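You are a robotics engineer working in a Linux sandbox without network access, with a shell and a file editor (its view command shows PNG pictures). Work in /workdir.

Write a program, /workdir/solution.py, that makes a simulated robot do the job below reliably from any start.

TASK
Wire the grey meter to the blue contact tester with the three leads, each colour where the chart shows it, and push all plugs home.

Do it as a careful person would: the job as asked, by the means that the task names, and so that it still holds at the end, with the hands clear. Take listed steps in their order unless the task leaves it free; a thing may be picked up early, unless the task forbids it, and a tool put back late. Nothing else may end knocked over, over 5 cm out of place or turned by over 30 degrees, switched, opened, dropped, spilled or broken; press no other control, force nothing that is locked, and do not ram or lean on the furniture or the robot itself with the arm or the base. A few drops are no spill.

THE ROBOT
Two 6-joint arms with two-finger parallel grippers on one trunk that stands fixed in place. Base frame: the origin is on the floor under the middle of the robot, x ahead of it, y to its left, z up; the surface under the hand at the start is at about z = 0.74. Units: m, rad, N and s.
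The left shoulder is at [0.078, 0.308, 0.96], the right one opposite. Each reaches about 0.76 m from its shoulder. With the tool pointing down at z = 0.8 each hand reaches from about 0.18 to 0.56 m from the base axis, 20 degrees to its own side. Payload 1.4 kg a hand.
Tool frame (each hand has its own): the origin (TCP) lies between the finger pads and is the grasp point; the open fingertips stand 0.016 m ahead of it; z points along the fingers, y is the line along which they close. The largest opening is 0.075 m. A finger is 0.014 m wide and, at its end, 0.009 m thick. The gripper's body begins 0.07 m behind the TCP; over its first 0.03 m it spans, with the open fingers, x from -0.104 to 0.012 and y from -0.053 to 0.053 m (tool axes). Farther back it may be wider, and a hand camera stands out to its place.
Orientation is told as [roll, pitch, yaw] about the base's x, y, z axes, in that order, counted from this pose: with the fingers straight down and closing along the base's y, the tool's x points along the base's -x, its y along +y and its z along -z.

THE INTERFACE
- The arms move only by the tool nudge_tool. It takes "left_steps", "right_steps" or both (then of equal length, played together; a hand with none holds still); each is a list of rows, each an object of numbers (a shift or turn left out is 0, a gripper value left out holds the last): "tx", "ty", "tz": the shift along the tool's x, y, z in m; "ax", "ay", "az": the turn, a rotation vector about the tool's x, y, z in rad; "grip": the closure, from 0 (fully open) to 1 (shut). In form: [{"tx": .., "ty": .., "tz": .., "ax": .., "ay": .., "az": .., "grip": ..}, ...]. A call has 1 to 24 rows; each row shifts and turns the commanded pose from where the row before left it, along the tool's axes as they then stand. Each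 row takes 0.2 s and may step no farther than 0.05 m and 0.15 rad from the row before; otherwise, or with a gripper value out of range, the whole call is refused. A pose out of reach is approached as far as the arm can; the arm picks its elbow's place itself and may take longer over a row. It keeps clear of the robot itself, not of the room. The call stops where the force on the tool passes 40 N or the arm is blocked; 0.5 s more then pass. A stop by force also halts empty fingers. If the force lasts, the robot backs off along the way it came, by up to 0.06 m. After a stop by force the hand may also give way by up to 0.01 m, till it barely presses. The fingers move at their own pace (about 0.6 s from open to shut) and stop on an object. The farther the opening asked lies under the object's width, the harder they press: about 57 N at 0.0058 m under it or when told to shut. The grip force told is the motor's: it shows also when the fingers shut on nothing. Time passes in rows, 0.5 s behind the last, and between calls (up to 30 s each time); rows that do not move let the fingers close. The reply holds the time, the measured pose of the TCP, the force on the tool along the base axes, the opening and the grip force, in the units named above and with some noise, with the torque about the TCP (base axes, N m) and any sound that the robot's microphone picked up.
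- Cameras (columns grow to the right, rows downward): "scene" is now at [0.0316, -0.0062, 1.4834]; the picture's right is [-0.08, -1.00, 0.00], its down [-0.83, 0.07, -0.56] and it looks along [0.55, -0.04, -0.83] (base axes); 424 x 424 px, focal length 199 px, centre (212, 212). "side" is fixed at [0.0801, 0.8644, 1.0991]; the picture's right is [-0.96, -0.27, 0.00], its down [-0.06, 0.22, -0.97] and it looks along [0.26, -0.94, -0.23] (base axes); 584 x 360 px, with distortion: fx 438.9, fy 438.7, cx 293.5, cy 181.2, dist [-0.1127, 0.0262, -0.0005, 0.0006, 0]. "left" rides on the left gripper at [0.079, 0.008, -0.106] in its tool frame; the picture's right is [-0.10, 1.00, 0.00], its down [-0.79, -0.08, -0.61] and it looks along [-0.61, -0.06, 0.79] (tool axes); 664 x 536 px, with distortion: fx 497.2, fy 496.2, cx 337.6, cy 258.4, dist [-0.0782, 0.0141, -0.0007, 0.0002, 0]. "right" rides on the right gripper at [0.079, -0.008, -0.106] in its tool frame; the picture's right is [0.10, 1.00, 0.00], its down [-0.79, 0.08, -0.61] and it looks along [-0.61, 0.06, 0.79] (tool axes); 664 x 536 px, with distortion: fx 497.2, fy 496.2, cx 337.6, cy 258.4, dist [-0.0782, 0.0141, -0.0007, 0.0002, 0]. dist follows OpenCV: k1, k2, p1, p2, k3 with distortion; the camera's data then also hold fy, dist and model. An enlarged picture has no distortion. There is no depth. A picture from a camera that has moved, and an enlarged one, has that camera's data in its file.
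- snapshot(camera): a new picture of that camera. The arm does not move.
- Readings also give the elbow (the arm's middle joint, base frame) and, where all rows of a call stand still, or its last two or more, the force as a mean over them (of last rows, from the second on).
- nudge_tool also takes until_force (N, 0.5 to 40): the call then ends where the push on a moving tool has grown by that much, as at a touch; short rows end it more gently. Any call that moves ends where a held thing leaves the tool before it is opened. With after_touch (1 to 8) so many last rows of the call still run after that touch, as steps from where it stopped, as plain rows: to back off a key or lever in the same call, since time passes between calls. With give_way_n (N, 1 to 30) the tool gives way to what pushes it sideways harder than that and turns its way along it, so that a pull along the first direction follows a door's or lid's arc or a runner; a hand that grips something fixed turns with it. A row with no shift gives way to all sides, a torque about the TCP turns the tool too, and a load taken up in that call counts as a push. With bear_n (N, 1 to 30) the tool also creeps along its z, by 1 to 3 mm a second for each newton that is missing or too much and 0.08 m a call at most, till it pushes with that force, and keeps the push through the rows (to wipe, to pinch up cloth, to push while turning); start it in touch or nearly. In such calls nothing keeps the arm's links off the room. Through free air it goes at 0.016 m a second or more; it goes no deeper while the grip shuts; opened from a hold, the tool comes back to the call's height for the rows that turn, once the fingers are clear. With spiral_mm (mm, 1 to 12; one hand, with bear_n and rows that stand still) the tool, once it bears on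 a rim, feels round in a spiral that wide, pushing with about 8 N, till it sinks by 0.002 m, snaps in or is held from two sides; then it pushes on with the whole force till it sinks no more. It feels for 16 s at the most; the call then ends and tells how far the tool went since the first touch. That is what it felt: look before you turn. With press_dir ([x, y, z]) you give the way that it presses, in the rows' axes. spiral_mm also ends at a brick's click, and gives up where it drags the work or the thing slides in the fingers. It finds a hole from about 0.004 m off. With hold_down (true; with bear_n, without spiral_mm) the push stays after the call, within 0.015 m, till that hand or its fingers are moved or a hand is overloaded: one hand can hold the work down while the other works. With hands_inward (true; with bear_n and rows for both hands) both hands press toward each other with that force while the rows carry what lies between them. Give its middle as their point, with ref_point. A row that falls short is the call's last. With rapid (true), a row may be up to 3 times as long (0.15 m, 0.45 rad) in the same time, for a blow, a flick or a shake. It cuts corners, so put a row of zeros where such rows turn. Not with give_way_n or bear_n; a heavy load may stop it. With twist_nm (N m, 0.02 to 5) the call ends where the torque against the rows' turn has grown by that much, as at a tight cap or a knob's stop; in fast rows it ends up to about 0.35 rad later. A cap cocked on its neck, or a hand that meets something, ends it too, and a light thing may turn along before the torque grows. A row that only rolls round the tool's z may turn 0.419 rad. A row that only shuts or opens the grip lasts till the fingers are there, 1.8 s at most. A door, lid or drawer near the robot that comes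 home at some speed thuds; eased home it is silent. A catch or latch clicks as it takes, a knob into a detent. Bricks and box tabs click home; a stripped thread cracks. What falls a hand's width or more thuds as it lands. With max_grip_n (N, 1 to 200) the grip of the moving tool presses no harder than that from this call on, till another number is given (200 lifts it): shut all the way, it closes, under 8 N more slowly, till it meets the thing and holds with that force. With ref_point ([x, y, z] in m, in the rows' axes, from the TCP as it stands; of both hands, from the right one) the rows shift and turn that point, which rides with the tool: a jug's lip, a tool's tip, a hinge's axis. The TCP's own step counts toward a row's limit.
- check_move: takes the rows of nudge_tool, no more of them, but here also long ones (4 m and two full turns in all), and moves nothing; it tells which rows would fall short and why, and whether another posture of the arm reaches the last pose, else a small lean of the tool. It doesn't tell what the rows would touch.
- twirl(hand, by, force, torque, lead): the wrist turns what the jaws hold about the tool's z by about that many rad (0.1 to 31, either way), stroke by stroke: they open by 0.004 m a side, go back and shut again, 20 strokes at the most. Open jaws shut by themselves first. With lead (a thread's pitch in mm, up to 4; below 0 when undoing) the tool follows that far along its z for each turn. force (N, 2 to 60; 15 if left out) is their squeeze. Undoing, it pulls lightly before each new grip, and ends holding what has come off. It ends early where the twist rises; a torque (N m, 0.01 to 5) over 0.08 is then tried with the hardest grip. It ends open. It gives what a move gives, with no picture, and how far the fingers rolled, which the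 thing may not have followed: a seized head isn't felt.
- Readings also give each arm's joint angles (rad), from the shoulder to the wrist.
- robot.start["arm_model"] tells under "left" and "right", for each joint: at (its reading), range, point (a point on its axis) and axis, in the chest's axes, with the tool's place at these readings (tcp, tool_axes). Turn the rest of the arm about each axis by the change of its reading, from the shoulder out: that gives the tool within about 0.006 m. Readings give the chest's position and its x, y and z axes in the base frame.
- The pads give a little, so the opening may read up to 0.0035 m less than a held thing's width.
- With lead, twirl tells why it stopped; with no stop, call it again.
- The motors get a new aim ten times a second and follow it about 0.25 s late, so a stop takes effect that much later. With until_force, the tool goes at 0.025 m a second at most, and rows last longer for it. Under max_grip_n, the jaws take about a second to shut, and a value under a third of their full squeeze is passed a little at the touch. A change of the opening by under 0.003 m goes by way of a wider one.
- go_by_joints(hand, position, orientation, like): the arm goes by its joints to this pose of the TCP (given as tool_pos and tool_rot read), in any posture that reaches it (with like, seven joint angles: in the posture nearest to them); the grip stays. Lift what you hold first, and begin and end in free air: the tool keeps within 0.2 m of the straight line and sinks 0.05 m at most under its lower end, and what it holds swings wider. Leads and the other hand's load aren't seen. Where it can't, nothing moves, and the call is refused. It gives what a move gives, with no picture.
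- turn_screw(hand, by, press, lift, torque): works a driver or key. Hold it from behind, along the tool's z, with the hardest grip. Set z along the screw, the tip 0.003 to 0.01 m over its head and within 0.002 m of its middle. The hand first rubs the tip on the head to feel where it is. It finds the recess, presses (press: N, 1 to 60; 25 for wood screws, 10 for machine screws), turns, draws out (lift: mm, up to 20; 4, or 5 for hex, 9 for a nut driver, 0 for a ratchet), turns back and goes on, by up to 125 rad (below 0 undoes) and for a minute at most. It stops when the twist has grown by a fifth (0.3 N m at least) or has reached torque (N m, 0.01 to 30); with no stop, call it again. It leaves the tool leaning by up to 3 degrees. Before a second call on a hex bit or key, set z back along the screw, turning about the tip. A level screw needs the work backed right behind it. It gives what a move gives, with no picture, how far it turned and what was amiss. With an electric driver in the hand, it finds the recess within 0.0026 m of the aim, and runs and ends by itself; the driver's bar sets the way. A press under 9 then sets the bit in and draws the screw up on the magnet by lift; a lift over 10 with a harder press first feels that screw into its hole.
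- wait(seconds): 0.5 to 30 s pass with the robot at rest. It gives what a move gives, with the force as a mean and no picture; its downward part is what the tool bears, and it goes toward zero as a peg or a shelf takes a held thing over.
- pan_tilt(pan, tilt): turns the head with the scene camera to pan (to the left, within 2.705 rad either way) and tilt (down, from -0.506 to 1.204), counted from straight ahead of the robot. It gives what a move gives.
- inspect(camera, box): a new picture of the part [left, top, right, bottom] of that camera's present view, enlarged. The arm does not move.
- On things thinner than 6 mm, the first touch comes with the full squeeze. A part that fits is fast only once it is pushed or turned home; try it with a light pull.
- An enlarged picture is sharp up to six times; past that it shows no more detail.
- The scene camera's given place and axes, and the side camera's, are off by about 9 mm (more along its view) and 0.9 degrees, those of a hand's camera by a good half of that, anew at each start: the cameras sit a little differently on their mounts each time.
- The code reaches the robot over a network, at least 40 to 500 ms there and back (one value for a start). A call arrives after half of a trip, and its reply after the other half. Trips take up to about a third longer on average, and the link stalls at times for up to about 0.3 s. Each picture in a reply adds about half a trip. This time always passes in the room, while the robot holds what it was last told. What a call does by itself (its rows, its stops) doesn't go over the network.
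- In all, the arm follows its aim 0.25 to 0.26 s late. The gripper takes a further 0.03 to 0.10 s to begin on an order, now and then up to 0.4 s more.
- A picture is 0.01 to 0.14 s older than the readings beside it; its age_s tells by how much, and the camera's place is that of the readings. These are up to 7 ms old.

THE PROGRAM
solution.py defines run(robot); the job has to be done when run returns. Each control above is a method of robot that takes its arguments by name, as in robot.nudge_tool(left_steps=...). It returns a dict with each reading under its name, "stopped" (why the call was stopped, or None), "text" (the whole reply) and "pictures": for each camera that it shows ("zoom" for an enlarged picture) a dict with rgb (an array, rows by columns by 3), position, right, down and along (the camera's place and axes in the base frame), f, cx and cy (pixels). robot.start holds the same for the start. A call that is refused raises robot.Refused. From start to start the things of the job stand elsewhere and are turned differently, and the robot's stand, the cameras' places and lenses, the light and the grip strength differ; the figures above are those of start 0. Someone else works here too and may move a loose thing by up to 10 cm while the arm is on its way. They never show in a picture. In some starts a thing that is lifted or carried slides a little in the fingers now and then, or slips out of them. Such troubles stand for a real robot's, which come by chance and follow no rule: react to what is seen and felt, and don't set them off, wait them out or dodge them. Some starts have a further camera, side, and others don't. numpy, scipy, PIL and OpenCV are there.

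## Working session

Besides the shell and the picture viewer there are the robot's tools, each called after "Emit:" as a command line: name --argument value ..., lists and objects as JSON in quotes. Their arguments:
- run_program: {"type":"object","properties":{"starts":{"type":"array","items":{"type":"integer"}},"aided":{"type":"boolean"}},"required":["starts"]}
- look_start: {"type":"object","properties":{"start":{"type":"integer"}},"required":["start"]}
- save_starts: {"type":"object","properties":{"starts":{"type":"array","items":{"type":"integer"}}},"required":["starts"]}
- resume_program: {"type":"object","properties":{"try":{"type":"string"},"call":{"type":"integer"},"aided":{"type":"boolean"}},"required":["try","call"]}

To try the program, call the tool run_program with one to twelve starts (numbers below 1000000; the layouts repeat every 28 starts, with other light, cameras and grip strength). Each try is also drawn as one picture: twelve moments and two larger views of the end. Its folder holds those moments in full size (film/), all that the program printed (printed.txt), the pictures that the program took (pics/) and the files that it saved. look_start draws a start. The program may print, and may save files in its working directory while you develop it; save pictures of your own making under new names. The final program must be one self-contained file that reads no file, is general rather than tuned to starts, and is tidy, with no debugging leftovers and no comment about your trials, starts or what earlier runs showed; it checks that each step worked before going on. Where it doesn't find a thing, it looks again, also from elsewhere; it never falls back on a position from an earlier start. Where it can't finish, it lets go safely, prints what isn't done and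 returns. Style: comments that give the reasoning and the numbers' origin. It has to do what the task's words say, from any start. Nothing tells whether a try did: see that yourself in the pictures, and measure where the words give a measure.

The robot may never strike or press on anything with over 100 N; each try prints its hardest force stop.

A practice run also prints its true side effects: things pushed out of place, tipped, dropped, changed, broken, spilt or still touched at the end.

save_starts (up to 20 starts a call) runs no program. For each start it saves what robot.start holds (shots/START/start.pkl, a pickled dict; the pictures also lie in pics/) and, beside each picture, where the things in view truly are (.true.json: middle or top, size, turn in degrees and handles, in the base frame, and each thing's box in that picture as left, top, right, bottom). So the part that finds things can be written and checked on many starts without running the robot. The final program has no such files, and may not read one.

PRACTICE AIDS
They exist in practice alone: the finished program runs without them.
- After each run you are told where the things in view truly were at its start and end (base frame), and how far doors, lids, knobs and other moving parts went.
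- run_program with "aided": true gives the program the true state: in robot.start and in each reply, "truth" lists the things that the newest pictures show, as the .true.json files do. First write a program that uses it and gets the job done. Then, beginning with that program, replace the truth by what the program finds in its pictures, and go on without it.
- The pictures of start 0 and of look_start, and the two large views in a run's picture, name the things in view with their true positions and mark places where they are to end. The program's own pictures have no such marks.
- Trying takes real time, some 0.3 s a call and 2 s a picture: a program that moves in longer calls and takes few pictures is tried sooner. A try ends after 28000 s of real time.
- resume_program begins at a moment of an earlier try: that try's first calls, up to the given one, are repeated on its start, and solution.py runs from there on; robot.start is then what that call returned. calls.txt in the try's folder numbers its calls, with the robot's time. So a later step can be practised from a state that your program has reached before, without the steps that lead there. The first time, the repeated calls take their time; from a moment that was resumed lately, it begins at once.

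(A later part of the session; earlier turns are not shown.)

```bash
cd /workdir; mkdir -p tmp; cat > tmp/m.py <<'E'
import pickle,json,numpy as np,cv2
ims=[]
for s in range(28):
    d=pickle.load(open(f'shots/{s}/start.pkl','rb'))
    th={}
    t=json.load(open(f'shots/{s}/pics/000_scene.true.json'))['things']
    print(s,list(d['pictures']),d['head pan, tilt'],d['left_tool_pos'],d['right_tool_pos'],d['chest position'])
    for x in t:
        if 'lead' in x['name']: continue
        print('    ',x['name'],x['centre'],x['size'],x['yaw'],x['tilt'],x['foot_top_z'])
    ims.append(d['pictures']['scene']['rgb'])
for k in range(3):
    sel=ims[k*12:(k+1)*12]
    while len(sel)<12: sel.append(np.zeros_like(ims[0]))
    sel=[cv2.resize(i,(424,424)) for i in sel]
    m=np.vstack([np.hstack(sel[i*4:i*4+4]) for i in range(3)])
    cv2.imwrite(f'tmp/scenes{k}.png',m[:,:,::-1])
E
python3 tmp/m.py
```

```text
0 ['scene', 'right', 'left', 'side'] [-0.08, 0.983] [0.2904, 0.4167, 1.0142] [0.3188, -0.2327, 1.0171] [0.0001, -0.0, 0.96]
     black plug [0.485, 0.2, 0.747] [0.013, 0.013, 0.056] -101.0 90 [0.74, 0.753]
     black plug [0.411, -0.2, 0.747] [0.013, 0.013, 0.056] -99.0 87 [0.739, 0.756]
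     yellow plug [0.355, 0.152, 0.747] [0.013, 0.013, 0.056] -86.0 89 [0.74, 0.754]
     yellow plug [0.417, -0.341, 0.747] [0.013, 0.013, 0.056] -83.0 90 [0.74, 0.753]
     red plug [0.488, 0.261, 0.747] [0.013, 0.013, 0.056] -88.0 90 [0.74, 0.753]
     red plug [0.493, -0.329, 0.747] [0.013, 0.013, 0.056] -90.0 90 [0.74, 0.753]
     blue contact tester [0.552, -0.187, 0.789] [0.2, 0.13, 0.098] -93.0 0 [0.74, 0.838]
     grey meter [0.562, 0.036, 0.798] [0.2, 0.13, 0.117] -85.0 0 [0.74, 0.857]
1 ['scene', 'right', 'left', 'side'] [-0.726, 1.134] [0.3069, 0.2991, 1.0172] [0.2517, -0.3038, 1.017] [0.0001, 0.0, 0.9598]
     black plug [0.508, -0.228, 0.747] [0.013, 0.013, 0.056] -130.0 89 [0.74, 0.754]
     black plug [0.239, -0.536, 0.747] [0.013, 0.013, 0.056] -131.0 90 [0.74, 0.753]
     yellow plug [0.684, -0.173, 0.747] [0.013, 0.013, 0.056] -141.0 90 [0.74, 0.753]
     yellow plug [0.286, -0.477, 0.747] [0.013, 0.013, 0.056] -140.0 89 [0.74, 0.754]
     red plug [0.59, -0.144, 0.747] [0.013, 0.013, 0.056] -122.0 89 [0.74, 0.754]
     red plug [0.258, -0.631, 0.747] [0.013, 0.013, 0.056] -125.0 90 [0.74, 0.753]
     blue contact tester [0.413, -0.547, 0.789] [0.2, 0.13, 0.098] -139.0 0 [0.74, 0.838]
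     grey meter [0.574, -0.38, 0.798] [0.2, 0.13, 0.117] -131.0 0 [0.74, 0.857]
2 ['scene', 'right', 'left', 'side'] [0.049, 1.176] [0.2771, 0.4377, 1.0161] [0.2941, -0.1581, 1.0172] [-0.0001, 0.0001, 0.9601]
     black plug [0.546, 0.204, 0.747] [0.013, 0.013, 0.056] -99.0 90 [0.74, 0.753]
     black plug [0.479, -0.201, 0.747] [0.013, 0.013, 0.056] -99.0 90 [0.74, 0.753]
     yellow plug [0.379, 0.236, 0.747] [0.013, 0.013, 0.056] -86.0 90 [0.74, 0.753]
     yellow plug [0.411, -0.263, 0.747] [0.013, 0.013, 0.056] -86.0 90 [0.74, 0.753]
     red plug [0.553, 0.256, 0.747] [0.013, 0.013, 0.056] -99.0 90 [0.74, 0.753]
     red plug [0.463, -0.328, 0.747] [0.013, 0.013, 0.056] -99.0 90 [0.74, 0.753]
     blue contact tester [0.606, -0.151, 0.789] [0.2, 0.13, 0.098] -96.0 0 [0.74, 0.838]
     grey meter [0.585, 0.074, 0.798] [0.2, 0.13, 0.117] -89.0 0 [0.74, 0.857]
3 ['scene', 'right', 'left', 'side'] [-0.222, 1.112] [0.3073, 0.2992, 1.0178] [0.3242, -0.225, 1.017] [0.0002, 0.0001, 0.9601]
     black plug [0.313, 0.186, 0.747] [0.013, 0.013, 0.056] -78.0 90 [0.74, 0.754]
     black plug [0.357, -0.223, 0.747] [0.013, 0.013, 0.056] -78.0 88 [0.739, 0.755]
     yellow plug [0.393, 0.161, 0.747] [0.013, 0.013, 0.056] -93.0 90 [0.74, 0.753]
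     yellow plug [0.333, -0.338, 0.747] [0.013, 0.013, 0.056] -99.0 90 [0.74, 0.754]
     red plug [0.44, 0.232, 0.747] [0.013, 0.013, 0.056] -89.0 90 [0.74, 0.753]
     red plug [0.449, -0.358, 0.747] [0.013, 0.013, 0.056] -89.0 90 [0.74, 0.753]
     blue contact tester [0.534, -0.211, 0.789] [0.2, 0.13, 0.098] -102.0 0 [0.74, 0.838]
     grey meter [0.553, 0.033, 0.798] [0.2, 0.13, 0.117] -72.0 0 [0.74, 0.857]
4 ['scene', 'right', 'left', 'side'] [-0.269, 1.052] [0.3095, 0.2993, 1.0168] [0.3054, -0.2505, 1.0172] [0.0, -0.0001, 0.9601]
     black plug [0.444, 0.074, 0.747] [0.013, 0.013, 0.056] -94.0 90 [0.74, 0.753]
     black plug [0.415, -0.336, 0.747] [0.013, 0.013, 0.056] -93.0 90 [0.74, 0.753]
     yellow plug [0.49, 0.212, 0.747] [0.013, 0.013, 0.056] -97.0 90 [0.74, 0.753]
     yellow plug [0.4, -0.28, 0.747] [0.013, 0.013, 0.056] -98.0 88 [0.74, 0.754]
     red plug [0.47, 0.121, 0.747] [0.013, 0.013, 0.056] -79.0 90 [0.74, 0.753]
     red plug [0.498, -0.466, 0.747] [0.013, 0.013, 0.056] -87.0 90 [0.74, 0.753]
     blue contact tester [0.6, -0.255, 0.789] [0.2, 0.13, 0.098] -90.0 0 [0.74, 0.838]
     grey meter [0.599, -0.027, 0.798] [0.2, 0.13, 0.117] -90.0 0 [0.74, 0.857]
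5 ['scene', 'right', 'left', 'side'] [-0.035, 0.86] [0.2789, 0.4365, 1.0169] [0.2931, -0.1602, 1.0172] [0.0001, -0.0002, 0.96]
     black plug [0.48, 0.159, 0.747] [0.013, 0.013, 0.056] -94.0 90 [0.74, 0.753]
     black plug [0.451, -0.249, 0.747] [0.013, 0.013, 0.056] -98.0 89 [0.74, 0.754]
     yellow plug [0.533, 0.289, 0.747] [0.013, 0.013, 0.056] -101.0 90 [0.74, 0.753]
     yellow plug [0.42, -0.191, 0.747] [0.013, 0.013, 0.056] -98.0 89 [0.74, 0.754]
     red plug [0.491, 0.201, 0.747] [0.013, 0.013, 0.056] -83.0 90 [0.74, 0.753]
     blue contact tester [0.589, -0.16, 0.789] [0.2, 0.13, 0.098] -105.0 0 [0.74, 0.838]
6 ['scene', 'right', 'left', 'side'] [-0.175, 1.068] [0.2791, 0.433, 1.0155] [0.2981, -0.1502, 1.0174] [0.0, 0.0002, 0.96]
     black plug [0.452, 0.172, 0.747] [0.013, 0.013, 0.056] -89.0 90 [0.74, 0.753]
     black plug [0.459, -0.238, 0.747] [0.013, 0.013, 0.056] -89.0 90 [0.74, 0.753]
     yellow plug [0.384, 0.205, 0.747] [0.013, 0.013, 0.056] -85.0 90 [0.74, 0.753]
     yellow plug [0.429, -0.293, 0.747] [0.013, 0.013, 0.056] -85.0 90 [0.74, 0.753]
     red plug [0.567, 0.267, 0.747] [0.013, 0.013, 0.056] -88.0 90 [0.74, 0.753]
     blue contact tester [0.588, -0.171, 0.789] [0.2, 0.13, 0.098] -102.0 0 [0.74, 0.838]
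     grey meter [0.6, 0.075, 0.798] [0.2, 0.13, 0.117] -90.0 0 [0.74, 0.857]
7 ['scene', 'right', 'left', 'side'] [-0.218, 0.991] [0.3079, 0.2996, 1.0172] [0.2929, -0.2644, 1.0171] [-0.0, 0.0, 0.9601]
     black plug [0.396, 0.101, 0.747] [0.013, 0.013, 0.056] -94.0 90 [0.74, 0.753]
     black plug [0.383, -0.308, 0.747] [0.013, 0.013, 0.056] -95.0 90 [0.74, 0.753]
     yellow plug [0.356, 0.149, 0.747] [0.013, 0.013, 0.056] -82.0 90 [0.74, 0.753]
     yellow plug [0.426, -0.345, 0.747] [0.013, 0.013, 0.056] -84.0 90 [0.74, 0.753]
     red plug [0.516, 0.211, 0.747] [0.013, 0.013, 0.056] -88.0 90 [0.74, 0.753]
     red plug [0.536, -0.379, 0.747] [0.013, 0.013, 0.056] -88.0 90 [0.74, 0.753]
     blue contact tester [0.536, -0.206, 0.789] [0.2, 0.13, 0.098] -85.0 0 [0.74, 0.838]
     grey meter [0.543, 0.028, 0.798] [0.2, 0.13, 0.117] -87.0 0 [0.74, 0.857]
8 ['scene', 'right', 'left', 'side'] [0.504, 0.892] [0.2505, 0.306, 1.0167] [0.3013, -0.2442, 0.8841] [-0.0001, 0.0, 0.9601]
     black plug [0.326, 0.369, 0.747] [0.013, 0.013, 0.056] -31.0 90 [0.74, 0.753]
     black plug [0.679, 0.16, 0.747] [0.013, 0.013, 0.056] -31.0 90 [0.74, 0.753]
     yellow plug [0.301, 0.411, 0.747] [0.013, 0.013, 0.056] -37.0 90 [0.74, 0.753]
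     yellow plug [0.699, 0.109, 0.747] [0.013, 0.013, 0.056] -37.0 90 [0.74, 0.753]
     red plug [0.21, 0.538, 0.747] [0.013, 0.013, 0.056] -47.0 90 [0.74, 0.753]
     red plug [0.615, 0.109, 0.747] [0.013, 0.013, 0.056] -46.0 88 [0.74, 0.755]
     grey meter [0.426, 0.465, 0.798] [0.2, 0.13, 0.117] -37.0 0 [0.74, 0.857]
     blue contact tester [0.594, 0.298, 0.789] [0.2, 0.13, 0.098] -47.0 0 [0.74, 0.838]
9 ['scene', 'right', 'left', 'side'] [-0.122, 1.084] [0.2703, 0.0453, 1.0172] [0.3187, -0.2323, 1.0172] [-0.0002, 0.0001, 0.9599]
     black plug [0.4, 0.017, 0.747] [0.013, 0.013, 0.056] -77.0 90 [0.74, 0.753]
     black plug [0.494, -0.382, 0.747] [0.013, 0.013, 0.056] -77.0 90 [0.74, 0.753]
     yellow plug [0.363, 0.251, 0.747] [0.013, 0.013, 0.056] -80.0 90 [0.74, 0.753]
     yellow plug [0.39, -0.234, 0.747] [0.013, 0.013, 0.056] -76.0 89 [0.74, 0.754]
     red plug [0.46, 0.173, 0.747] [0.013, 0.013, 0.056] -96.0 90 [0.74, 0.753]
     red plug [0.394, -0.413, 0.747] [0.013, 0.013, 0.056] -103.0 90 [0.74, 0.753]
     blue contact tester [0.547, -0.215, 0.789] [0.2, 0.13, 0.098] -99.0 0 [0.74, 0.838]
     grey meter [0.527, 0.019, 0.798] [0.2, 0.13, 0.117] -87.0 0 [0.74, 0.857]
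10 ['scene', 'right', 'left', 'side'] [-0.187, 1.105] [0.3092, 0.2991, 1.0169] [0.2972, -0.2599, 1.0172] [-0.0, 0.0, 0.9598]
     black plug [0.454, 0.077, 0.747] [0.013, 0.013, 0.056] -99.0 90 [0.74, 0.753]
     black plug [0.391, -0.328, 0.747] [0.013, 0.013, 0.056] -99.0 90 [0.74, 0.753]
     yellow plug [0.592, 0.121, 0.747] [0.013, 0.013, 0.056] -93.0 90 [0.74, 0.753]
     yellow plug [0.57, -0.379, 0.747] [0.013, 0.013, 0.056] -93.0 90 [0.74, 0.753]
     red plug [0.418, 0.215, 0.747] [0.013, 0.013, 0.056] -89.0 90 [0.74, 0.753]
     red plug [0.426, -0.375, 0.747] [0.013, 0.013, 0.056] -89.0 90 [0.74, 0.753]
     blue contact tester [0.587, -0.252, 0.789] [0.2, 0.13, 0.098] -91.0 0 [0.74, 0.838]
     grey meter [0.584, -0.034, 0.798] [0.2, 0.13, 0.117] -89.0 0 [0.74, 0.857]
11 ['scene', 'right', 'left', 'side'] [-0.152, 1.059] [0.2691, 0.0438, 1.0175] [0.3174, -0.2345, 1.0173] [-0.0, -0.0, 0.9602]
     black plug [0.464, 0.177, 0.747] [0.013, 0.013, 0.056] -94.0 90 [0.74, 0.753]
     black plug [0.438, -0.232, 0.747] [0.013, 0.013, 0.056] -94.0 90 [0.74, 0.753]
     yellow plug [0.371, 0.192, 0.747] [0.013, 0.013, 0.056] -79.0 89 [0.74, 0.754]
     yellow plug [0.459, -0.3, 0.747] [0.013, 0.013, 0.056] -84.0 90 [0.74, 0.753]
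     red plug [0.445, 0.253, 0.747] [0.013, 0.013, 0.056] -89.0 90 [0.74, 0.753]
     red plug [0.459, -0.337, 0.747] [0.013, 0.013, 0.056] -89.0 90 [0.74, 0.753]
     blue contact tester [0.582, -0.164, 0.789] [0.2, 0.13, 0.098] -88.0 0 [0.74, 0.838]
     grey meter [0.603, 0.071, 0.798] [0.2, 0.13, 0.117] -84.0 0 [0.74, 0.857]
12 ['scene', 'right', 'left', 'side'] [-0.253, 1.045] [0.3094, 0.3003, 1.0178] [0.28, -0.1822, 1.0172] [-0.0001, 0.0001, 0.96]
     black plug [0.415, 0.114, 0.747] [0.013, 0.013, 0.056] -92.0 90 [0.74, 0.754]
     black plug [0.389, -0.295, 0.747] [0.013, 0.013, 0.056] -91.0 88 [0.74, 0.755]
     yellow plug [0.432, 0.152, 0.747] [0.013, 0.013, 0.056] -90.0 90 [0.74, 0.753]
     yellow plug [0.429, -0.345, 0.747] [0.013, 0.013, 0.056] -91.0 90 [0.74, 0.753]
     red plug [0.5, 0.184, 0.747] [0.013, 0.013, 0.056] -91.0 90 [0.74, 0.753]
     red plug [0.465, -0.405, 0.747] [0.013, 0.013, 0.056] -96.0 90 [0.74, 0.753]
     blue contact tester [0.597, -0.189, 0.789] [0.2, 0.13, 0.098] -91.0 0 [0.74, 0.838]
     grey meter [0.593, 0.04, 0.798] [0.2, 0.13, 0.117] -79.0 0 [0.74, 0.857]
13 ['scene', 'right', 'left', 'side'] [-0.023, 1.044] [0.265, 0.0666, 1.0173] [0.2923, -0.1611, 1.0174] [-0.0, 0.0001, 0.9601]
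     black plug [0.334, 0.165, 0.747] [0.013, 0.013, 0.056] -86.0 89 [0.74, 0.754]
     black plug [0.379, -0.243, 0.747] [0.013, 0.013, 0.056] -88.0 90 [0.74, 0.753]
     yellow plug [0.45, 0.293, 0.747] [0.013, 0.013, 0.056] -100.0 90 [0.74, 0.753]
     yellow plug [0.365, -0.198, 0.747] [0.013, 0.013, 0.056] -102.0 89 [0.739, 0.755]
     red plug [0.437, 0.234, 0.747] [0.013, 0.013, 0.056] -79.0 90 [0.74, 0.753]
     red plug [0.55, -0.345, 0.747] [0.013, 0.013, 0.056] -79.0 90 [0.74, 0.753]
     blue contact tester [0.551, -0.155, 0.789] [0.2, 0.13, 0.098] -82.0 0 [0.74, 0.838]
     grey meter [0.557, 0.08, 0.798] [0.2, 0.13, 0.117] -83.0 0 [0.74, 0.857]
14 ['scene', 'right', 'left', 'side'] [0.0, 1.019] [0.2635, 0.0753, 1.0172] [0.2897, -0.1652, 1.0172] [0.0001, 0.0, 0.9599]
     black plug [0.418, 0.162, 0.747] [0.013, 0.013, 0.056] -93.0 88 [0.739, 0.755]
     black plug [0.399, -0.248, 0.747] [0.013, 0.013, 0.056] -93.0 90 [0.74, 0.753]
     yellow plug [0.481, 0.313, 0.747] [0.013, 0.013, 0.056] -93.0 90 [0.74, 0.753]
     yellow plug [0.449, -0.186, 0.747] [0.013, 0.013, 0.056] -94.0 90 [0.74, 0.753]
     red plug [0.452, 0.254, 0.747] [0.013, 0.013, 0.056] -92.0 90 [0.74, 0.753]
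     red plug [0.446, -0.333, 0.747] [0.013, 0.013, 0.056] -91.0 90 [0.74, 0.753]
     grey meter [0.573, 0.082, 0.798] [0.2, 0.13, 0.117] -87.0 0 [0.74, 0.857]
     blue contact tester [0.595, -0.152, 0.789] [0.2, 0.13, 0.098] -91.0 0 [0.74, 0.838]
15 ['scene', 'right', 'left', 'side'] [-0.117, 1.101] [0.2698, 0.0473, 1.0174] [0.3081, -0.2473, 1.0171] [-0.0001, -0.0001, 0.9599]
     black plug [0.419, 0.105, 0.747] [0.013, 0.013, 0.056] -93.0 89 [0.74, 0.754]
     black plug [0.387, -0.304, 0.747] [0.013, 0.013, 0.056] -94.0 90 [0.74, 0.754]
     yellow plug [0.307, 0.255, 0.747] [0.013, 0.013, 0.056] -80.0 90 [0.74, 0.753]
     yellow plug [0.39, -0.239, 0.747] [0.013, 0.013, 0.056] -81.0 89 [0.74, 0.754]
     red plug [0.489, 0.23, 0.747] [0.013, 0.013, 0.056] -88.0 90 [0.74, 0.753]
     red plug [0.509, -0.36, 0.747] [0.013, 0.013, 0.056] -88.0 90 [0.74, 0.753]
     blue contact tester [0.533, -0.211, 0.789] [0.2, 0.13, 0.098] -98.0 0 [0.74, 0.838]
     grey meter [0.551, 0.023, 0.798] [0.2, 0.13, 0.117] -92.0 0 [0.74, 0.857]
16 ['scene', 'right', 'left', 'side'] [-0.595, 0.911] [0.3073, 0.2991, 1.0173] [0.1574, -0.5462, 1.0172] [0.0001, 0.0002, 0.96]
     black plug [0.64, -0.251, 0.747] [0.013, 0.013, 0.056] -150.0 90 [0.74, 0.753]
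     black plug [0.287, -0.459, 0.747] [0.013, 0.013, 0.056] -150.0 90 [0.74, 0.753]
     yellow plug [0.559, -0.183, 0.747] [0.013, 0.013, 0.056] -139.0 90 [0.74, 0.753]
     yellow plug [0.191, -0.523, 0.747] [0.013, 0.013, 0.056] -139.0 90 [0.74, 0.753]
     red plug [0.634, -0.186, 0.747] [0.013, 0.013, 0.056] -139.0 90 [0.74, 0.753]
     red plug [0.169, -0.549, 0.747] [0.013, 0.013, 0.056] -142.0 90 [0.74, 0.753]
     blue contact tester [0.398, -0.53, 0.789] [0.2, 0.13, 0.098] -135.0 0 [0.74, 0.838]
17 ['scene', 'right', 'left', 'side'] [-0.157, 0.906] [0.3077, 0.3001, 1.0172] [0.2874, -0.2706, 1.0172] [-0.0001, -0.0001, 0.96]
     black plug [0.446, 0.044, 0.747] [0.013, 0.013, 0.056] -82.0 90 [0.74, 0.753]
     black plug [0.5, -0.362, 0.747] [0.013, 0.013, 0.056] -82.0 90 [0.74, 0.753]
     yellow plug [0.441, 0.144, 0.747] [0.013, 0.013, 0.056] -95.0 90 [0.74, 0.753]
     yellow plug [0.397, -0.354, 0.747] [0.013, 0.013, 0.056] -95.0 90 [0.74, 0.753]
     red plug [0.458, 0.182, 0.747] [0.013, 0.013, 0.056] -95.0 90 [0.74, 0.753]
     red plug [0.407, -0.406, 0.747] [0.013, 0.013, 0.056] -95.0 90 [0.74, 0.753]
     blue contact tester [0.546, -0.215, 0.789] [0.2, 0.13, 0.098] -95.0 0 [0.74, 0.838]
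     grey meter [0.565, 0.031, 0.798] [0.2, 0.13, 0.117] -85.0 0 [0.74, 0.857]
18 ['scene', 'right', 'left', 'side'] [-0.36, 1.052] [0.3081, 0.2991, 1.0174] [0.3035, -0.3688, 1.0173] [0.0, -0.0, 0.96]
     black plug [0.52, 0.113, 0.747] [0.013, 0.013, 0.056] -107.0 90 [0.74, 0.753]
     black plug [0.391, -0.273, 0.747] [0.013, 0.013, 0.056] -106.0 88 [0.739, 0.755]
     yellow plug [0.543, 0.052, 0.747] [0.013, 0.013, 0.056] -103.0 90 [0.74, 0.753]
     yellow plug [0.432, -0.435, 0.747] [0.013, 0.013, 0.056] -106.0 89 [0.74, 0.754]
     red plug [0.45, 0.049, 0.747] [0.013, 0.013, 0.056] -81.0 89 [0.74, 0.754]
     red plug [0.55, -0.532, 0.747] [0.013, 0.013, 0.056] -82.0 90 [0.74, 0.753]
     blue contact tester [0.562, -0.313, 0.789] [0.2, 0.13, 0.098] -85.0 0 [0.74, 0.838]
     grey meter [0.542, -0.082, 0.798] [0.2, 0.13, 0.117] -91.0 0 [0.74, 0.857]
19 ['scene', 'right', 'left', 'side'] [-0.131, 1.065] [0.3097, 0.3001, 1.0171] [0.2882, -0.2696, 1.017] [-0.0001, -0.0001, 0.96]
     black plug [0.389, 0.104, 0.747] [0.013, 0.013, 0.056] -90.0 90 [0.74, 0.753]
     black plug [0.372, -0.305, 0.747] [0.013, 0.013, 0.056] -91.0 89 [0.74, 0.754]
     yellow plug [0.389, 0.057, 0.747] [0.013, 0.013, 0.056] -76.0 90 [0.74, 0.753]
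     yellow plug [0.51, -0.428, 0.747] [0.013, 0.013, 0.056] -76.0 90 [0.74, 0.753]
     red plug [0.391, 0.211, 0.747] [0.013, 0.013, 0.056] -81.0 90 [0.74, 0.753]
     red plug [0.481, -0.372, 0.747] [0.013, 0.013, 0.056] -81.0 90 [0.74, 0.753]
     blue contact tester [0.558, -0.221, 0.789] [0.2, 0.13, 0.098] -105.0 0 [0.74, 0.838]
     grey meter [0.539, 0.014, 0.798] [0.2, 0.13, 0.117] -88.0 0 [0.74, 0.857]
20 ['scene', 'right', 'left', 'side'] [-0.771, 0.859] [0.3074, 0.3005, 1.0173] [0.2965, -0.3197, 1.0171] [-0.0002, -0.0001, 0.9599]
     black plug [0.474, -0.175, 0.747] [0.013, 0.013, 0.056] -135.0 90 [0.74, 0.753]
     black plug [0.184, -0.464, 0.747] [0.013, 0.013, 0.056] -135.0 90 [0.74, 0.753]
     yellow plug [0.549, -0.048, 0.747] [0.013, 0.013, 0.056] -118.0 90 [0.74, 0.753]
     yellow plug [0.252, -0.444, 0.747] [0.013, 0.013, 0.056] -121.0 90 [0.74, 0.753]
     red plug [0.722, -0.23, 0.747] [0.013, 0.013, 0.056] -142.0 90 [0.74, 0.753]
     blue contact tester [0.368, -0.521, 0.789] [0.2, 0.13, 0.098] -139.0 0 [0.74, 0.838]
     grey meter [0.569, -0.381, 0.798] [0.2, 0.13, 0.117] -127.0 0 [0.74, 0.857]
21 ['scene', 'right', 'left', 'side'] [-0.086, 1.08] [0.2672, 0.0545, 1.0175] [0.2798, -0.1819, 1.0172] [0.0001, 0.0003, 0.9601]
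     black plug [0.389, 0.172, 0.747] [0.013, 0.013, 0.056] -93.0 90 [0.74, 0.753]
     black plug [0.37, -0.238, 0.747] [0.013, 0.013, 0.056] -93.0 90 [0.74, 0.753]
     yellow plug [0.397, 0.204, 0.747] [0.013, 0.013, 0.056] -92.0 90 [0.74, 0.753]
     yellow plug [0.376, -0.296, 0.747] [0.013, 0.013, 0.056] -92.0 90 [0.74, 0.753]
     red plug [0.425, 0.255, 0.747] [0.013, 0.013, 0.056] -95.0 90 [0.74, 0.753]
     red plug [0.373, -0.333, 0.747] [0.013, 0.013, 0.056] -95.0 90 [0.74, 0.753]
     grey meter [0.532, 0.091, 0.798] [0.2, 0.13, 0.117] -83.0 0 [0.74, 0.857]
     blue contact tester [0.536, -0.152, 0.789] [0.2, 0.13, 0.098] -92.0 0 [0.74, 0.838]
22 ['scene', 'right', 'left', 'side'] [-0.178, 1.122] [0.2957, 0.403, 1.0143] [0.312, -0.2418, 1.0173] [-0.0, 0.0001, 0.9602]
     black plug [0.353, 0.112, 0.747] [0.013, 0.013, 0.056] -85.0 90 [0.74, 0.753]
     black plug [0.376, -0.3, 0.747] [0.013, 0.013, 0.056] -87.0 90 [0.74, 0.753]
     yellow plug [0.391, 0.158, 0.747] [0.013, 0.013, 0.056] -89.0 90 [0.74, 0.753]
     yellow plug [0.369, -0.342, 0.747] [0.013, 0.013, 0.056] -93.0 90 [0.74, 0.753]
     red plug [0.534, 0.209, 0.747] [0.013, 0.013, 0.056] -90.0 90 [0.74, 0.753]
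     blue contact tester [0.545, -0.221, 0.789] [0.2, 0.13, 0.098] -101.0 0 [0.74, 0.838]
     grey meter [0.539, 0.029, 0.798] [0.2, 0.13, 0.117] -83.0 0 [0.74, 0.857]
23 ['scene', 'right', 'left', 'side'] [-0.01, 1.052] [0.2616, 0.0797, 1.0172] [0.2769, -0.1864, 1.0172] [-0.0, -0.0001, 0.96]
     black plug [0.447, 0.149, 0.747] [0.013, 0.013, 0.056] -103.0 90 [0.74, 0.753]
     black plug [0.389, -0.255, 0.747] [0.013, 0.013, 0.056] -103.0 90 [0.74, 0.753]
     yellow plug [0.397, 0.319, 0.747] [0.013, 0.013, 0.056] -85.0 90 [0.74, 0.753]
     yellow plug [0.439, -0.176, 0.747] [0.013, 0.013, 0.056] -85.0 90 [0.74, 0.753]
     red plug [0.346, 0.275, 0.747] [0.013, 0.013, 0.056] -77.0 88 [0.739, 0.756]
     red plug [0.477, -0.299, 0.747] [0.013, 0.013, 0.056] -78.0 90 [0.74, 0.753]
     blue contact tester [0.572, -0.153, 0.789] [0.2, 0.13, 0.098] -91.0 0 [0.74, 0.838]
     grey meter [0.618, 0.067, 0.798] [0.2, 0.13, 0.117] -90.0 0 [0.74, 0.857]
24 ['scene', 'right', 'left', 'side'] [-0.675, 0.913] [0.3058, 0.3006, 1.0173] [0.2973, -0.3558, 1.0168] [0.0, 0.0001, 0.96]
     black plug [0.616, -0.233, 0.747] [0.013, 0.013, 0.056] -147.0 90 [0.74, 0.753]
     black plug [0.271, -0.455, 0.747] [0.013, 0.013, 0.056] -147.0 90 [0.74, 0.753]
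     yellow plug [0.504, -0.14, 0.747] [0.013, 0.013, 0.056] -130.0 90 [0.74, 0.753]
     yellow plug [0.179, -0.523, 0.747] [0.013, 0.013, 0.056] -132.0 89 [0.74, 0.754]
     red plug [0.566, -0.153, 0.747] [0.013, 0.013, 0.056] -127.0 90 [0.74, 0.753]
     red plug [0.213, -0.625, 0.747] [0.013, 0.013, 0.056] -127.0 90 [0.74, 0.753]
     blue contact tester [0.381, -0.531, 0.789] [0.2, 0.13, 0.098] -136.0 0 [0.74, 0.838]
     grey meter [0.526, -0.357, 0.798] [0.2, 0.13, 0.117] -130.0 0 [0.74, 0.857]
25 ['scene', 'right', 'left', 'side'] [-0.15, 1.148] [0.2809, 0.4319, 1.016] [0.3201, -0.2313, 1.0171] [0.0001, -0.0, 0.9599]
     black plug [0.509, 0.142, 0.747] [0.013, 0.013, 0.056] -102.0 90 [0.74, 0.753]
     black plug [0.505, -0.231, 0.747] [0.013, 0.013, 0.056] -83.0 90 [0.74, 0.753]
     yellow plug [0.498, 0.198, 0.747] [0.013, 0.013, 0.056] -90.0 90 [0.74, 0.753]
     yellow plug [0.523, -0.297, 0.747] [0.013, 0.013, 0.056] -85.0 90 [0.74, 0.753]
     red plug [0.514, 0.257, 0.747] [0.013, 0.013, 0.056] -101.0 90 [0.74, 0.753]
     red plug [0.403, -0.323, 0.747] [0.013, 0.013, 0.056] -101.0 90 [0.74, 0.753]
     blue contact tester [0.6, -0.155, 0.789] [0.2, 0.13, 0.098] -90.0 0 [0.74, 0.838]
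26 ['scene', 'right', 'left', 'side'] [-0.136, 1.051] [0.2833, 0.4291, 1.0152] [0.2899, -0.1653, 1.0172] [0.0001, 0.0001, 0.96]
     black plug [0.387, 0.15, 0.747] [0.013, 0.013, 0.056] -75.0 89 [0.74, 0.754]
     black plug [0.462, -0.252, 0.747] [0.013, 0.013, 0.056] -79.0 90 [0.74, 0.753]
     yellow plug [0.483, 0.187, 0.747] [0.013, 0.013, 0.056] -76.0 90 [0.74, 0.753]
     red plug [0.571, 0.227, 0.747] [0.013, 0.013, 0.056] -97.0 90 [0.74, 0.753]
     red plug [0.504, -0.358, 0.747] [0.013, 0.013, 0.056] -102.0 90 [0.74, 0.753]
     blue contact tester [0.598, -0.147, 0.789] [0.2, 0.13, 0.098] -86.0 0 [0.74, 0.838]
27 ['scene', 'right', 'left', 'side'] [-0.101, 1.087] [0.2767, 0.4396, 1.0166] [0.3008, -0.1461, 1.0172] [0.0003, 0.0, 0.9599]
     black plug [0.272, 0.285, 0.747] [0.013, 0.013, 0.056] -74.0 90 [0.74, 0.753]
     black plug [0.396, -0.105, 0.747] [0.013, 0.013, 0.056] -75.0 90 [0.74, 0.753]
     yellow plug [0.363, 0.217, 0.747] [0.013, 0.013, 0.056] -82.0 90 [0.74, 0.753]
     yellow plug [0.391, -0.282, 0.747] [0.013, 0.013, 0.056] -83.0 90 [0.74, 0.753]
     red plug [0.502, 0.218, 0.747] [0.013, 0.013, 0.056] -84.0 90 [0.74, 0.753]
     red plug [0.56, -0.37, 0.747] [0.013, 0.013, 0.056] -84.0 90 [0.74, 0.753]
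     blue contact tester [0.551, -0.152, 0.789] [0.2, 0.13, 0.098] -88.0 0 [0.74, 0.838]
     grey meter [0.562, 0.069, 0.798] [0.2, 0.13, 0.117] -90.0 0 [0.74, 0.857]
```

View /workdir/tmp/scenes0.png

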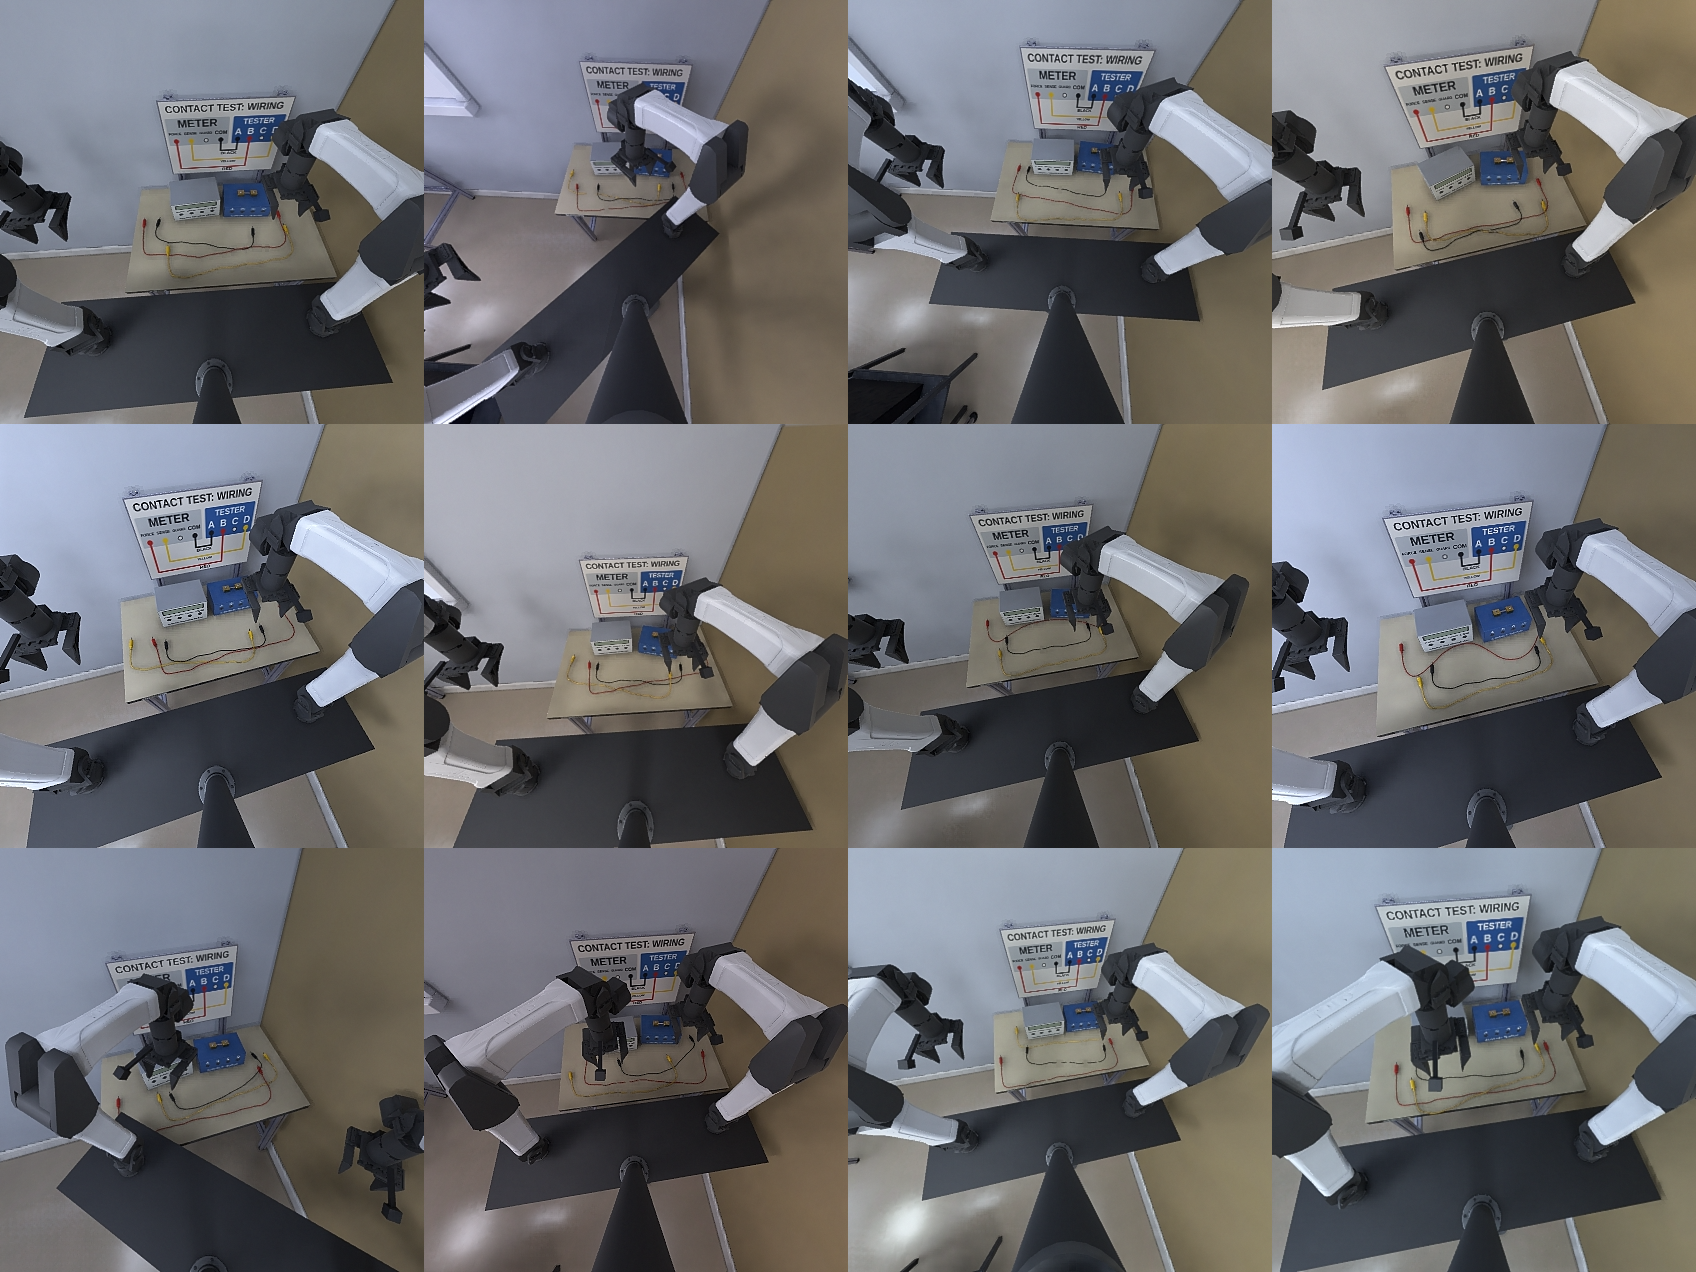

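View /workdir/tmp/scenes1.png

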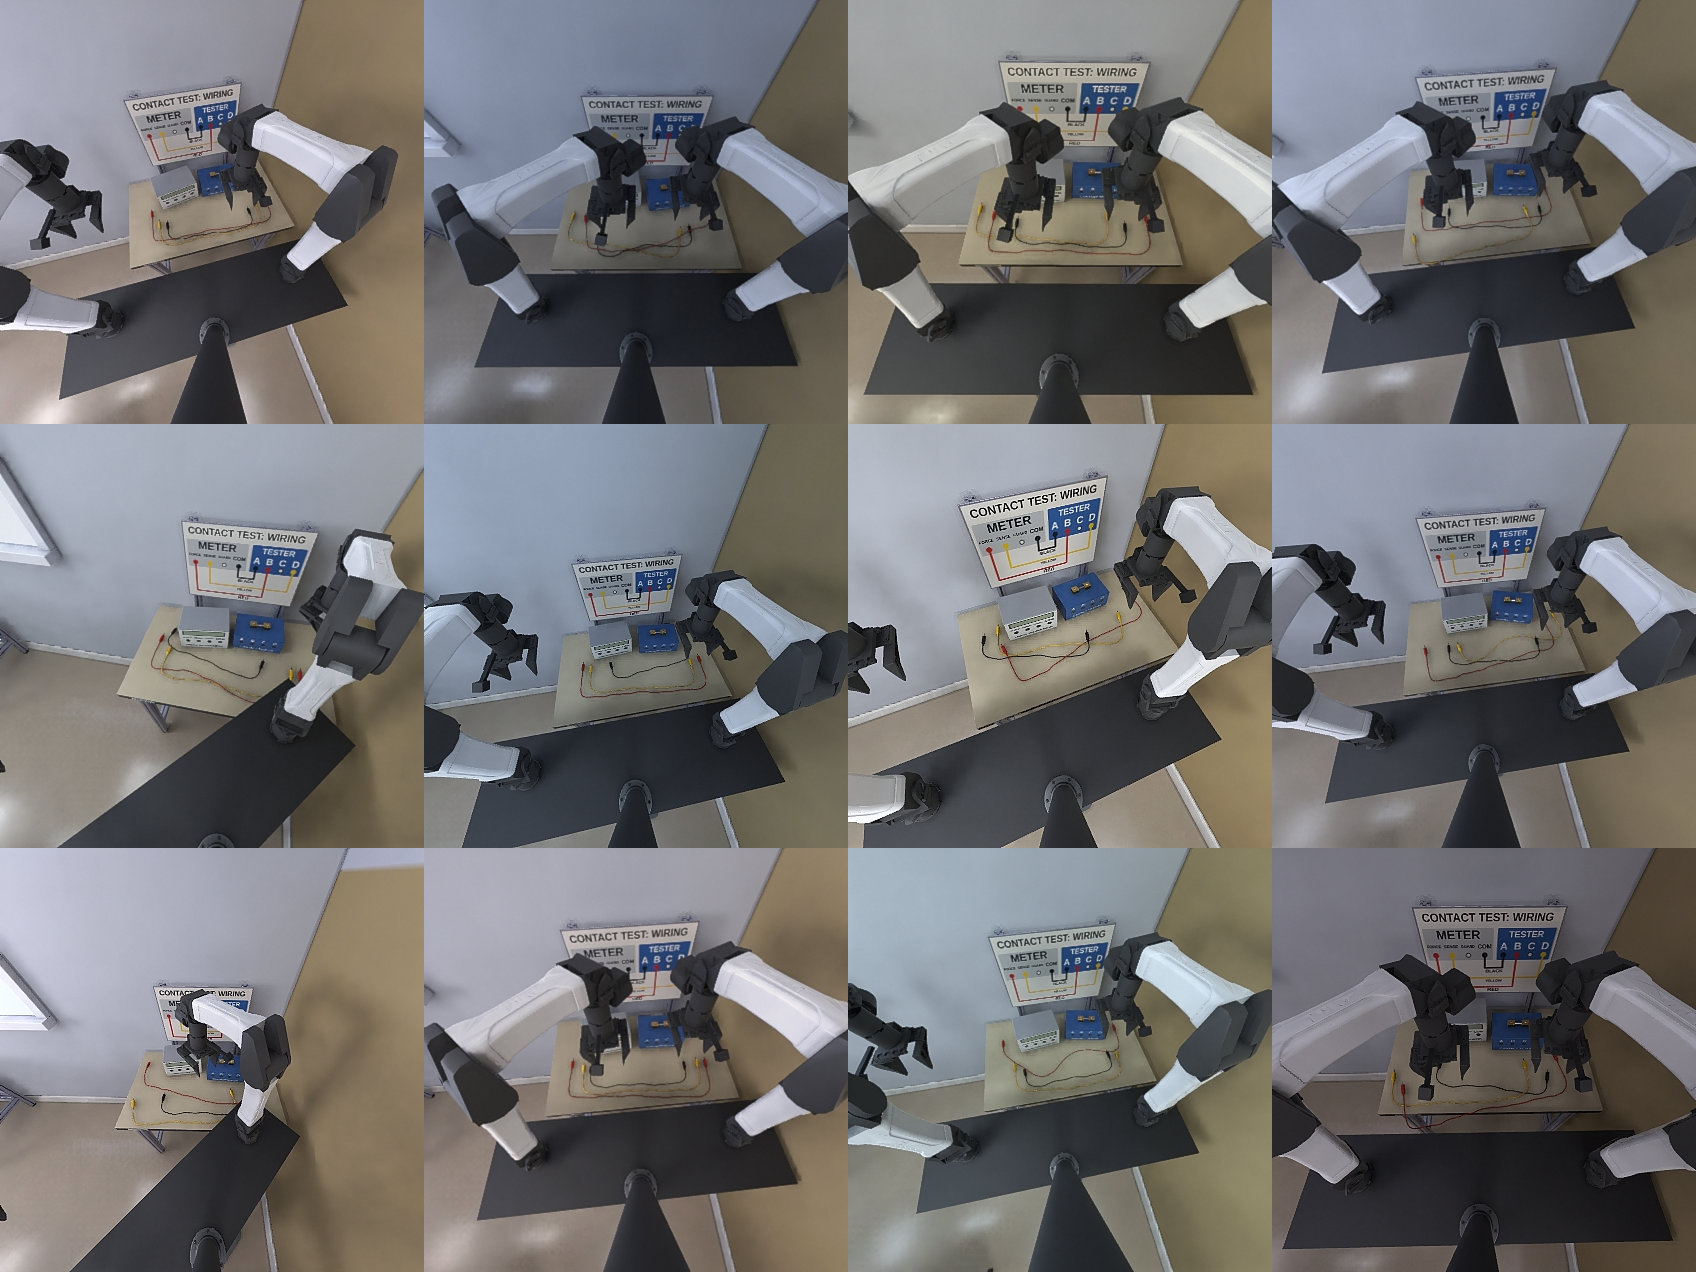

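```bash
cd /workdir; cat > solution.py <<'E'
import numpy as np
def run(robot):
    s=robot.start
    print([k for k in dir(robot) if not k.startswith('_')])
    r=robot.inspect(camera='scene',box=[150,85,300,235])
    print(r['text'])
    print({k:{a:(b if a!='rgb' else b.shape) for a,b in v.items()} for k,v in r['pictures'].items()})
    r=robot.inspect(camera='scene',box=[165,165,235,235])
    print({k:{a:(b if a!='rgb' else b.shape) for a,b in v.items()} for k,v in r['pictures'].items()})
    r=robot.inspect(camera='scene',box=[215,165,285,235])
    r=robot.inspect(camera='side',box=[120,170,290,300])
    r=robot.inspect(camera='right',box=[150,80,270,250])
    print({k:{a:(b if a!='rgb' else b.shape) for a,b in v.items()} for k,v in r['pictures'].items()})
    r=robot.inspect(camera='right',box=[260,210,420,310])
    r=robot.nudge_tool(left_steps=[{'tz':0.01}],right_steps=[{'tz':0.01}])
    print(r['text'])
    print(r.keys())
    print({k:{a:(b if a!='rgb' else b.shape) for a,b in v.items()} for k,v in r['pictures'].items()})
    r=robot.check_move(left_steps=[{'tz':0.1},{'tx':-0.5}])
    print(r)
    print(r['truth'] if 'truth' in r else None)
    r=robot.wait(seconds=0.5)
    print(r)
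E
```

```text
(no output)
```

Emit:
run_program --starts '[0]' --aided true

```text
start 0: the program ran to its end; ended at 2 s after 9 calls; force stops 0; side effects: none; picture: runs/003_start0/film.png
truly, at the start (base frame, m): black test lead middle [0.375, 0.013, 0.743]; black plug middle [0.485, 0.2, 0.747], turned -101.0 degrees; black plug middle [0.411, -0.2, 0.747], turned -99.0 degrees; yellow test lead middle [0.283, -0.105, 0.743]; yellow plug middle [0.355, 0.152, 0.747], turned -86.0 degrees; yellow plug middle [0.417, -0.341, 0.747], turned -83.0 degrees; red test lead middle [0.356, -0.04, 0.743]; red plug middle [0.488, 0.261, 0.747], turned -88.0 degrees; red plug middle [0.493, -0.329, 0.747], turned -90.0 degrees; blue contact tester middle [0.552, -0.187, 0.789], turned -93.0 degrees; grey meter middle [0.562, 0.036, 0.798], turned -85.0 degrees
truly, at the end (base frame, m): black test lead middle [0.375, 0.013, 0.743]; black plug middle [0.485, 0.2, 0.747], turned -101.0 degrees; black plug middle [0.411, -0.2, 0.747], turned -99.0 degrees; yellow test lead middle [0.283, -0.105, 0.743]; yellow plug middle [0.355, 0.152, 0.747], turned -86.0 degrees; yellow plug middle [0.417, -0.341, 0.747], turned -83.0 degrees; red test lead middle [0.356, -0.04, 0.743]; red plug middle [0.488, 0.261, 0.747], turned -88.0 degrees; red plug middle [0.493, -0.329, 0.747], turned -90.0 degrees; blue contact tester middle [0.552, -0.187, 0.789], turned -93.0 degrees; grey meter middle [0.562, 0.036, 0.798], turned -85.0 degrees
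t_ft_force': [0.3, 0.6, 0.2], 'left_mean force': [1.34, 0.76, 0.42], 'left_wrist_torque': [0.0, 0.01, 0.02], 'left_opening': 0.0751, 'left_gripper_force': 0.1, 'left_joint angles': [-0.398, 0.099, 0.0, 1.625, 1.417, 1.58, -0.396], 'left_elbow': [0.1051, 0.3184, 1.2253], 'right_tool_pos': [0.3192, -0.2321, 1.0079], 'right_tool_rot': [0.003, 0.002, 0.004], 'right_ft_force': [0.8, -0.2, 0.6], 'right_mean force': [0.9, 0.31, 0.54], 'right_wrist_torque': [-0.02, 0.02, 0.01], 'right_opening': 0.075, 'right_gripper_force': 0.1, 'right_joint angles': [0.22, 0.154, 0.0, 1.55, 1.438, 1.567, 0.216], 'right_elbow': [0.1213, -0.2864, 1.2214], 'chest position': [0.0001, -0.0, 0.96], 'chest axes': [[1.0, 0.0, 0.0], [0.0, 1.0, 0.0], [0.0, 0.0, 1.0]], 'head pan, tilt': [-0.08, 0.983], 'truth': [{'name': 'black test lead', 'centre': [0.375, 0.013, 0.743], 'corners': [[0.385, -0.196, 0.749], [0.46, 0.205, 0.747], [0.418, 0.203, 0.742], [0.346, -0.18, 0.747]], 'top_z': 0.749}, {'name': 'black plug', 'centre': [0.485, 0.2, 0.747], 'size': [0.013, 0.013, 0.056], 'yaw': -101.0, 'tilt': 90, 'foot_top_z': [0.74, 0.753]}, {'name': 'black plug', 'centre': [0.411, -0.2, 0.747], 'size': [0.013, 0.013, 0.056], 'yaw': -99.0, 'tilt': 87, 'foot_top_z': [0.739, 0.756]}, {'name': 'yellow test lead', 'centre': [0.283, -0.105, 0.743], 'corners': [[0.313, -0.34, 0.742], [0.391, -0.344, 0.747], [0.329, 0.15, 0.748], [0.252, 0.13, 0.742]], 'top_z': 0.748}, {'name': 'yellow plug', 'centre': [0.355, 0.152, 0.747], 'size': [0.013, 0.013, 0.056], 'yaw': -86.0, 'tilt': 89, 'foot_top_z': [0.74, 0.754]}, {'name': 'yellow plug', 'centre': [0.417, -0.341, 0.747], 'size': [0.013, 0.013, 0.056], 'yaw': -83.0, 'tilt': 90, 'foot_top_z': [0.74, 0.753]}, {'name': 'red test lead', 'centre': [0.356, -0.04, 0.743], 'corners': [[0.352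, -0.318, 0.742], [0.467, -0.329, 0.747], [0.462, 0.26, 0.747], [0.349, 0.244, 0.742]], 'top_z': 0.747}, {'name': 'red plug', 'centre': [0.488, 0.261, 0.747], 'size': [0.013, 0.013, 0.056], 'yaw': -88.0, 'tilt': 90, 'foot_top_z': [0.74, 0.753]}, {'name': 'red plug', 'centre': [0.493, -0.329, 0.747], 'size': [0.013, 0.013, 0.056], 'yaw': -90.0, 'tilt': 90, 'foot_top_z': [0.74, 0.753]}, {'name': 'blue contact tester', 'centre': [0.552, -0.187, 0.789], 'size': [0.2, 0.13, 0.098], 'yaw': -93.0, 'tilt': 0, 'foot_top_z': [0.74, 0.838]}, {'name': 'grey meter', 'centre': [0.562, 0.036, 0.798], 'size': [0.2, 0.13, 0.117], 'yaw': -85.0, 'tilt': 0, 'foot_top_z': [0.74, 0.857]}], 'pictures': {}}
```

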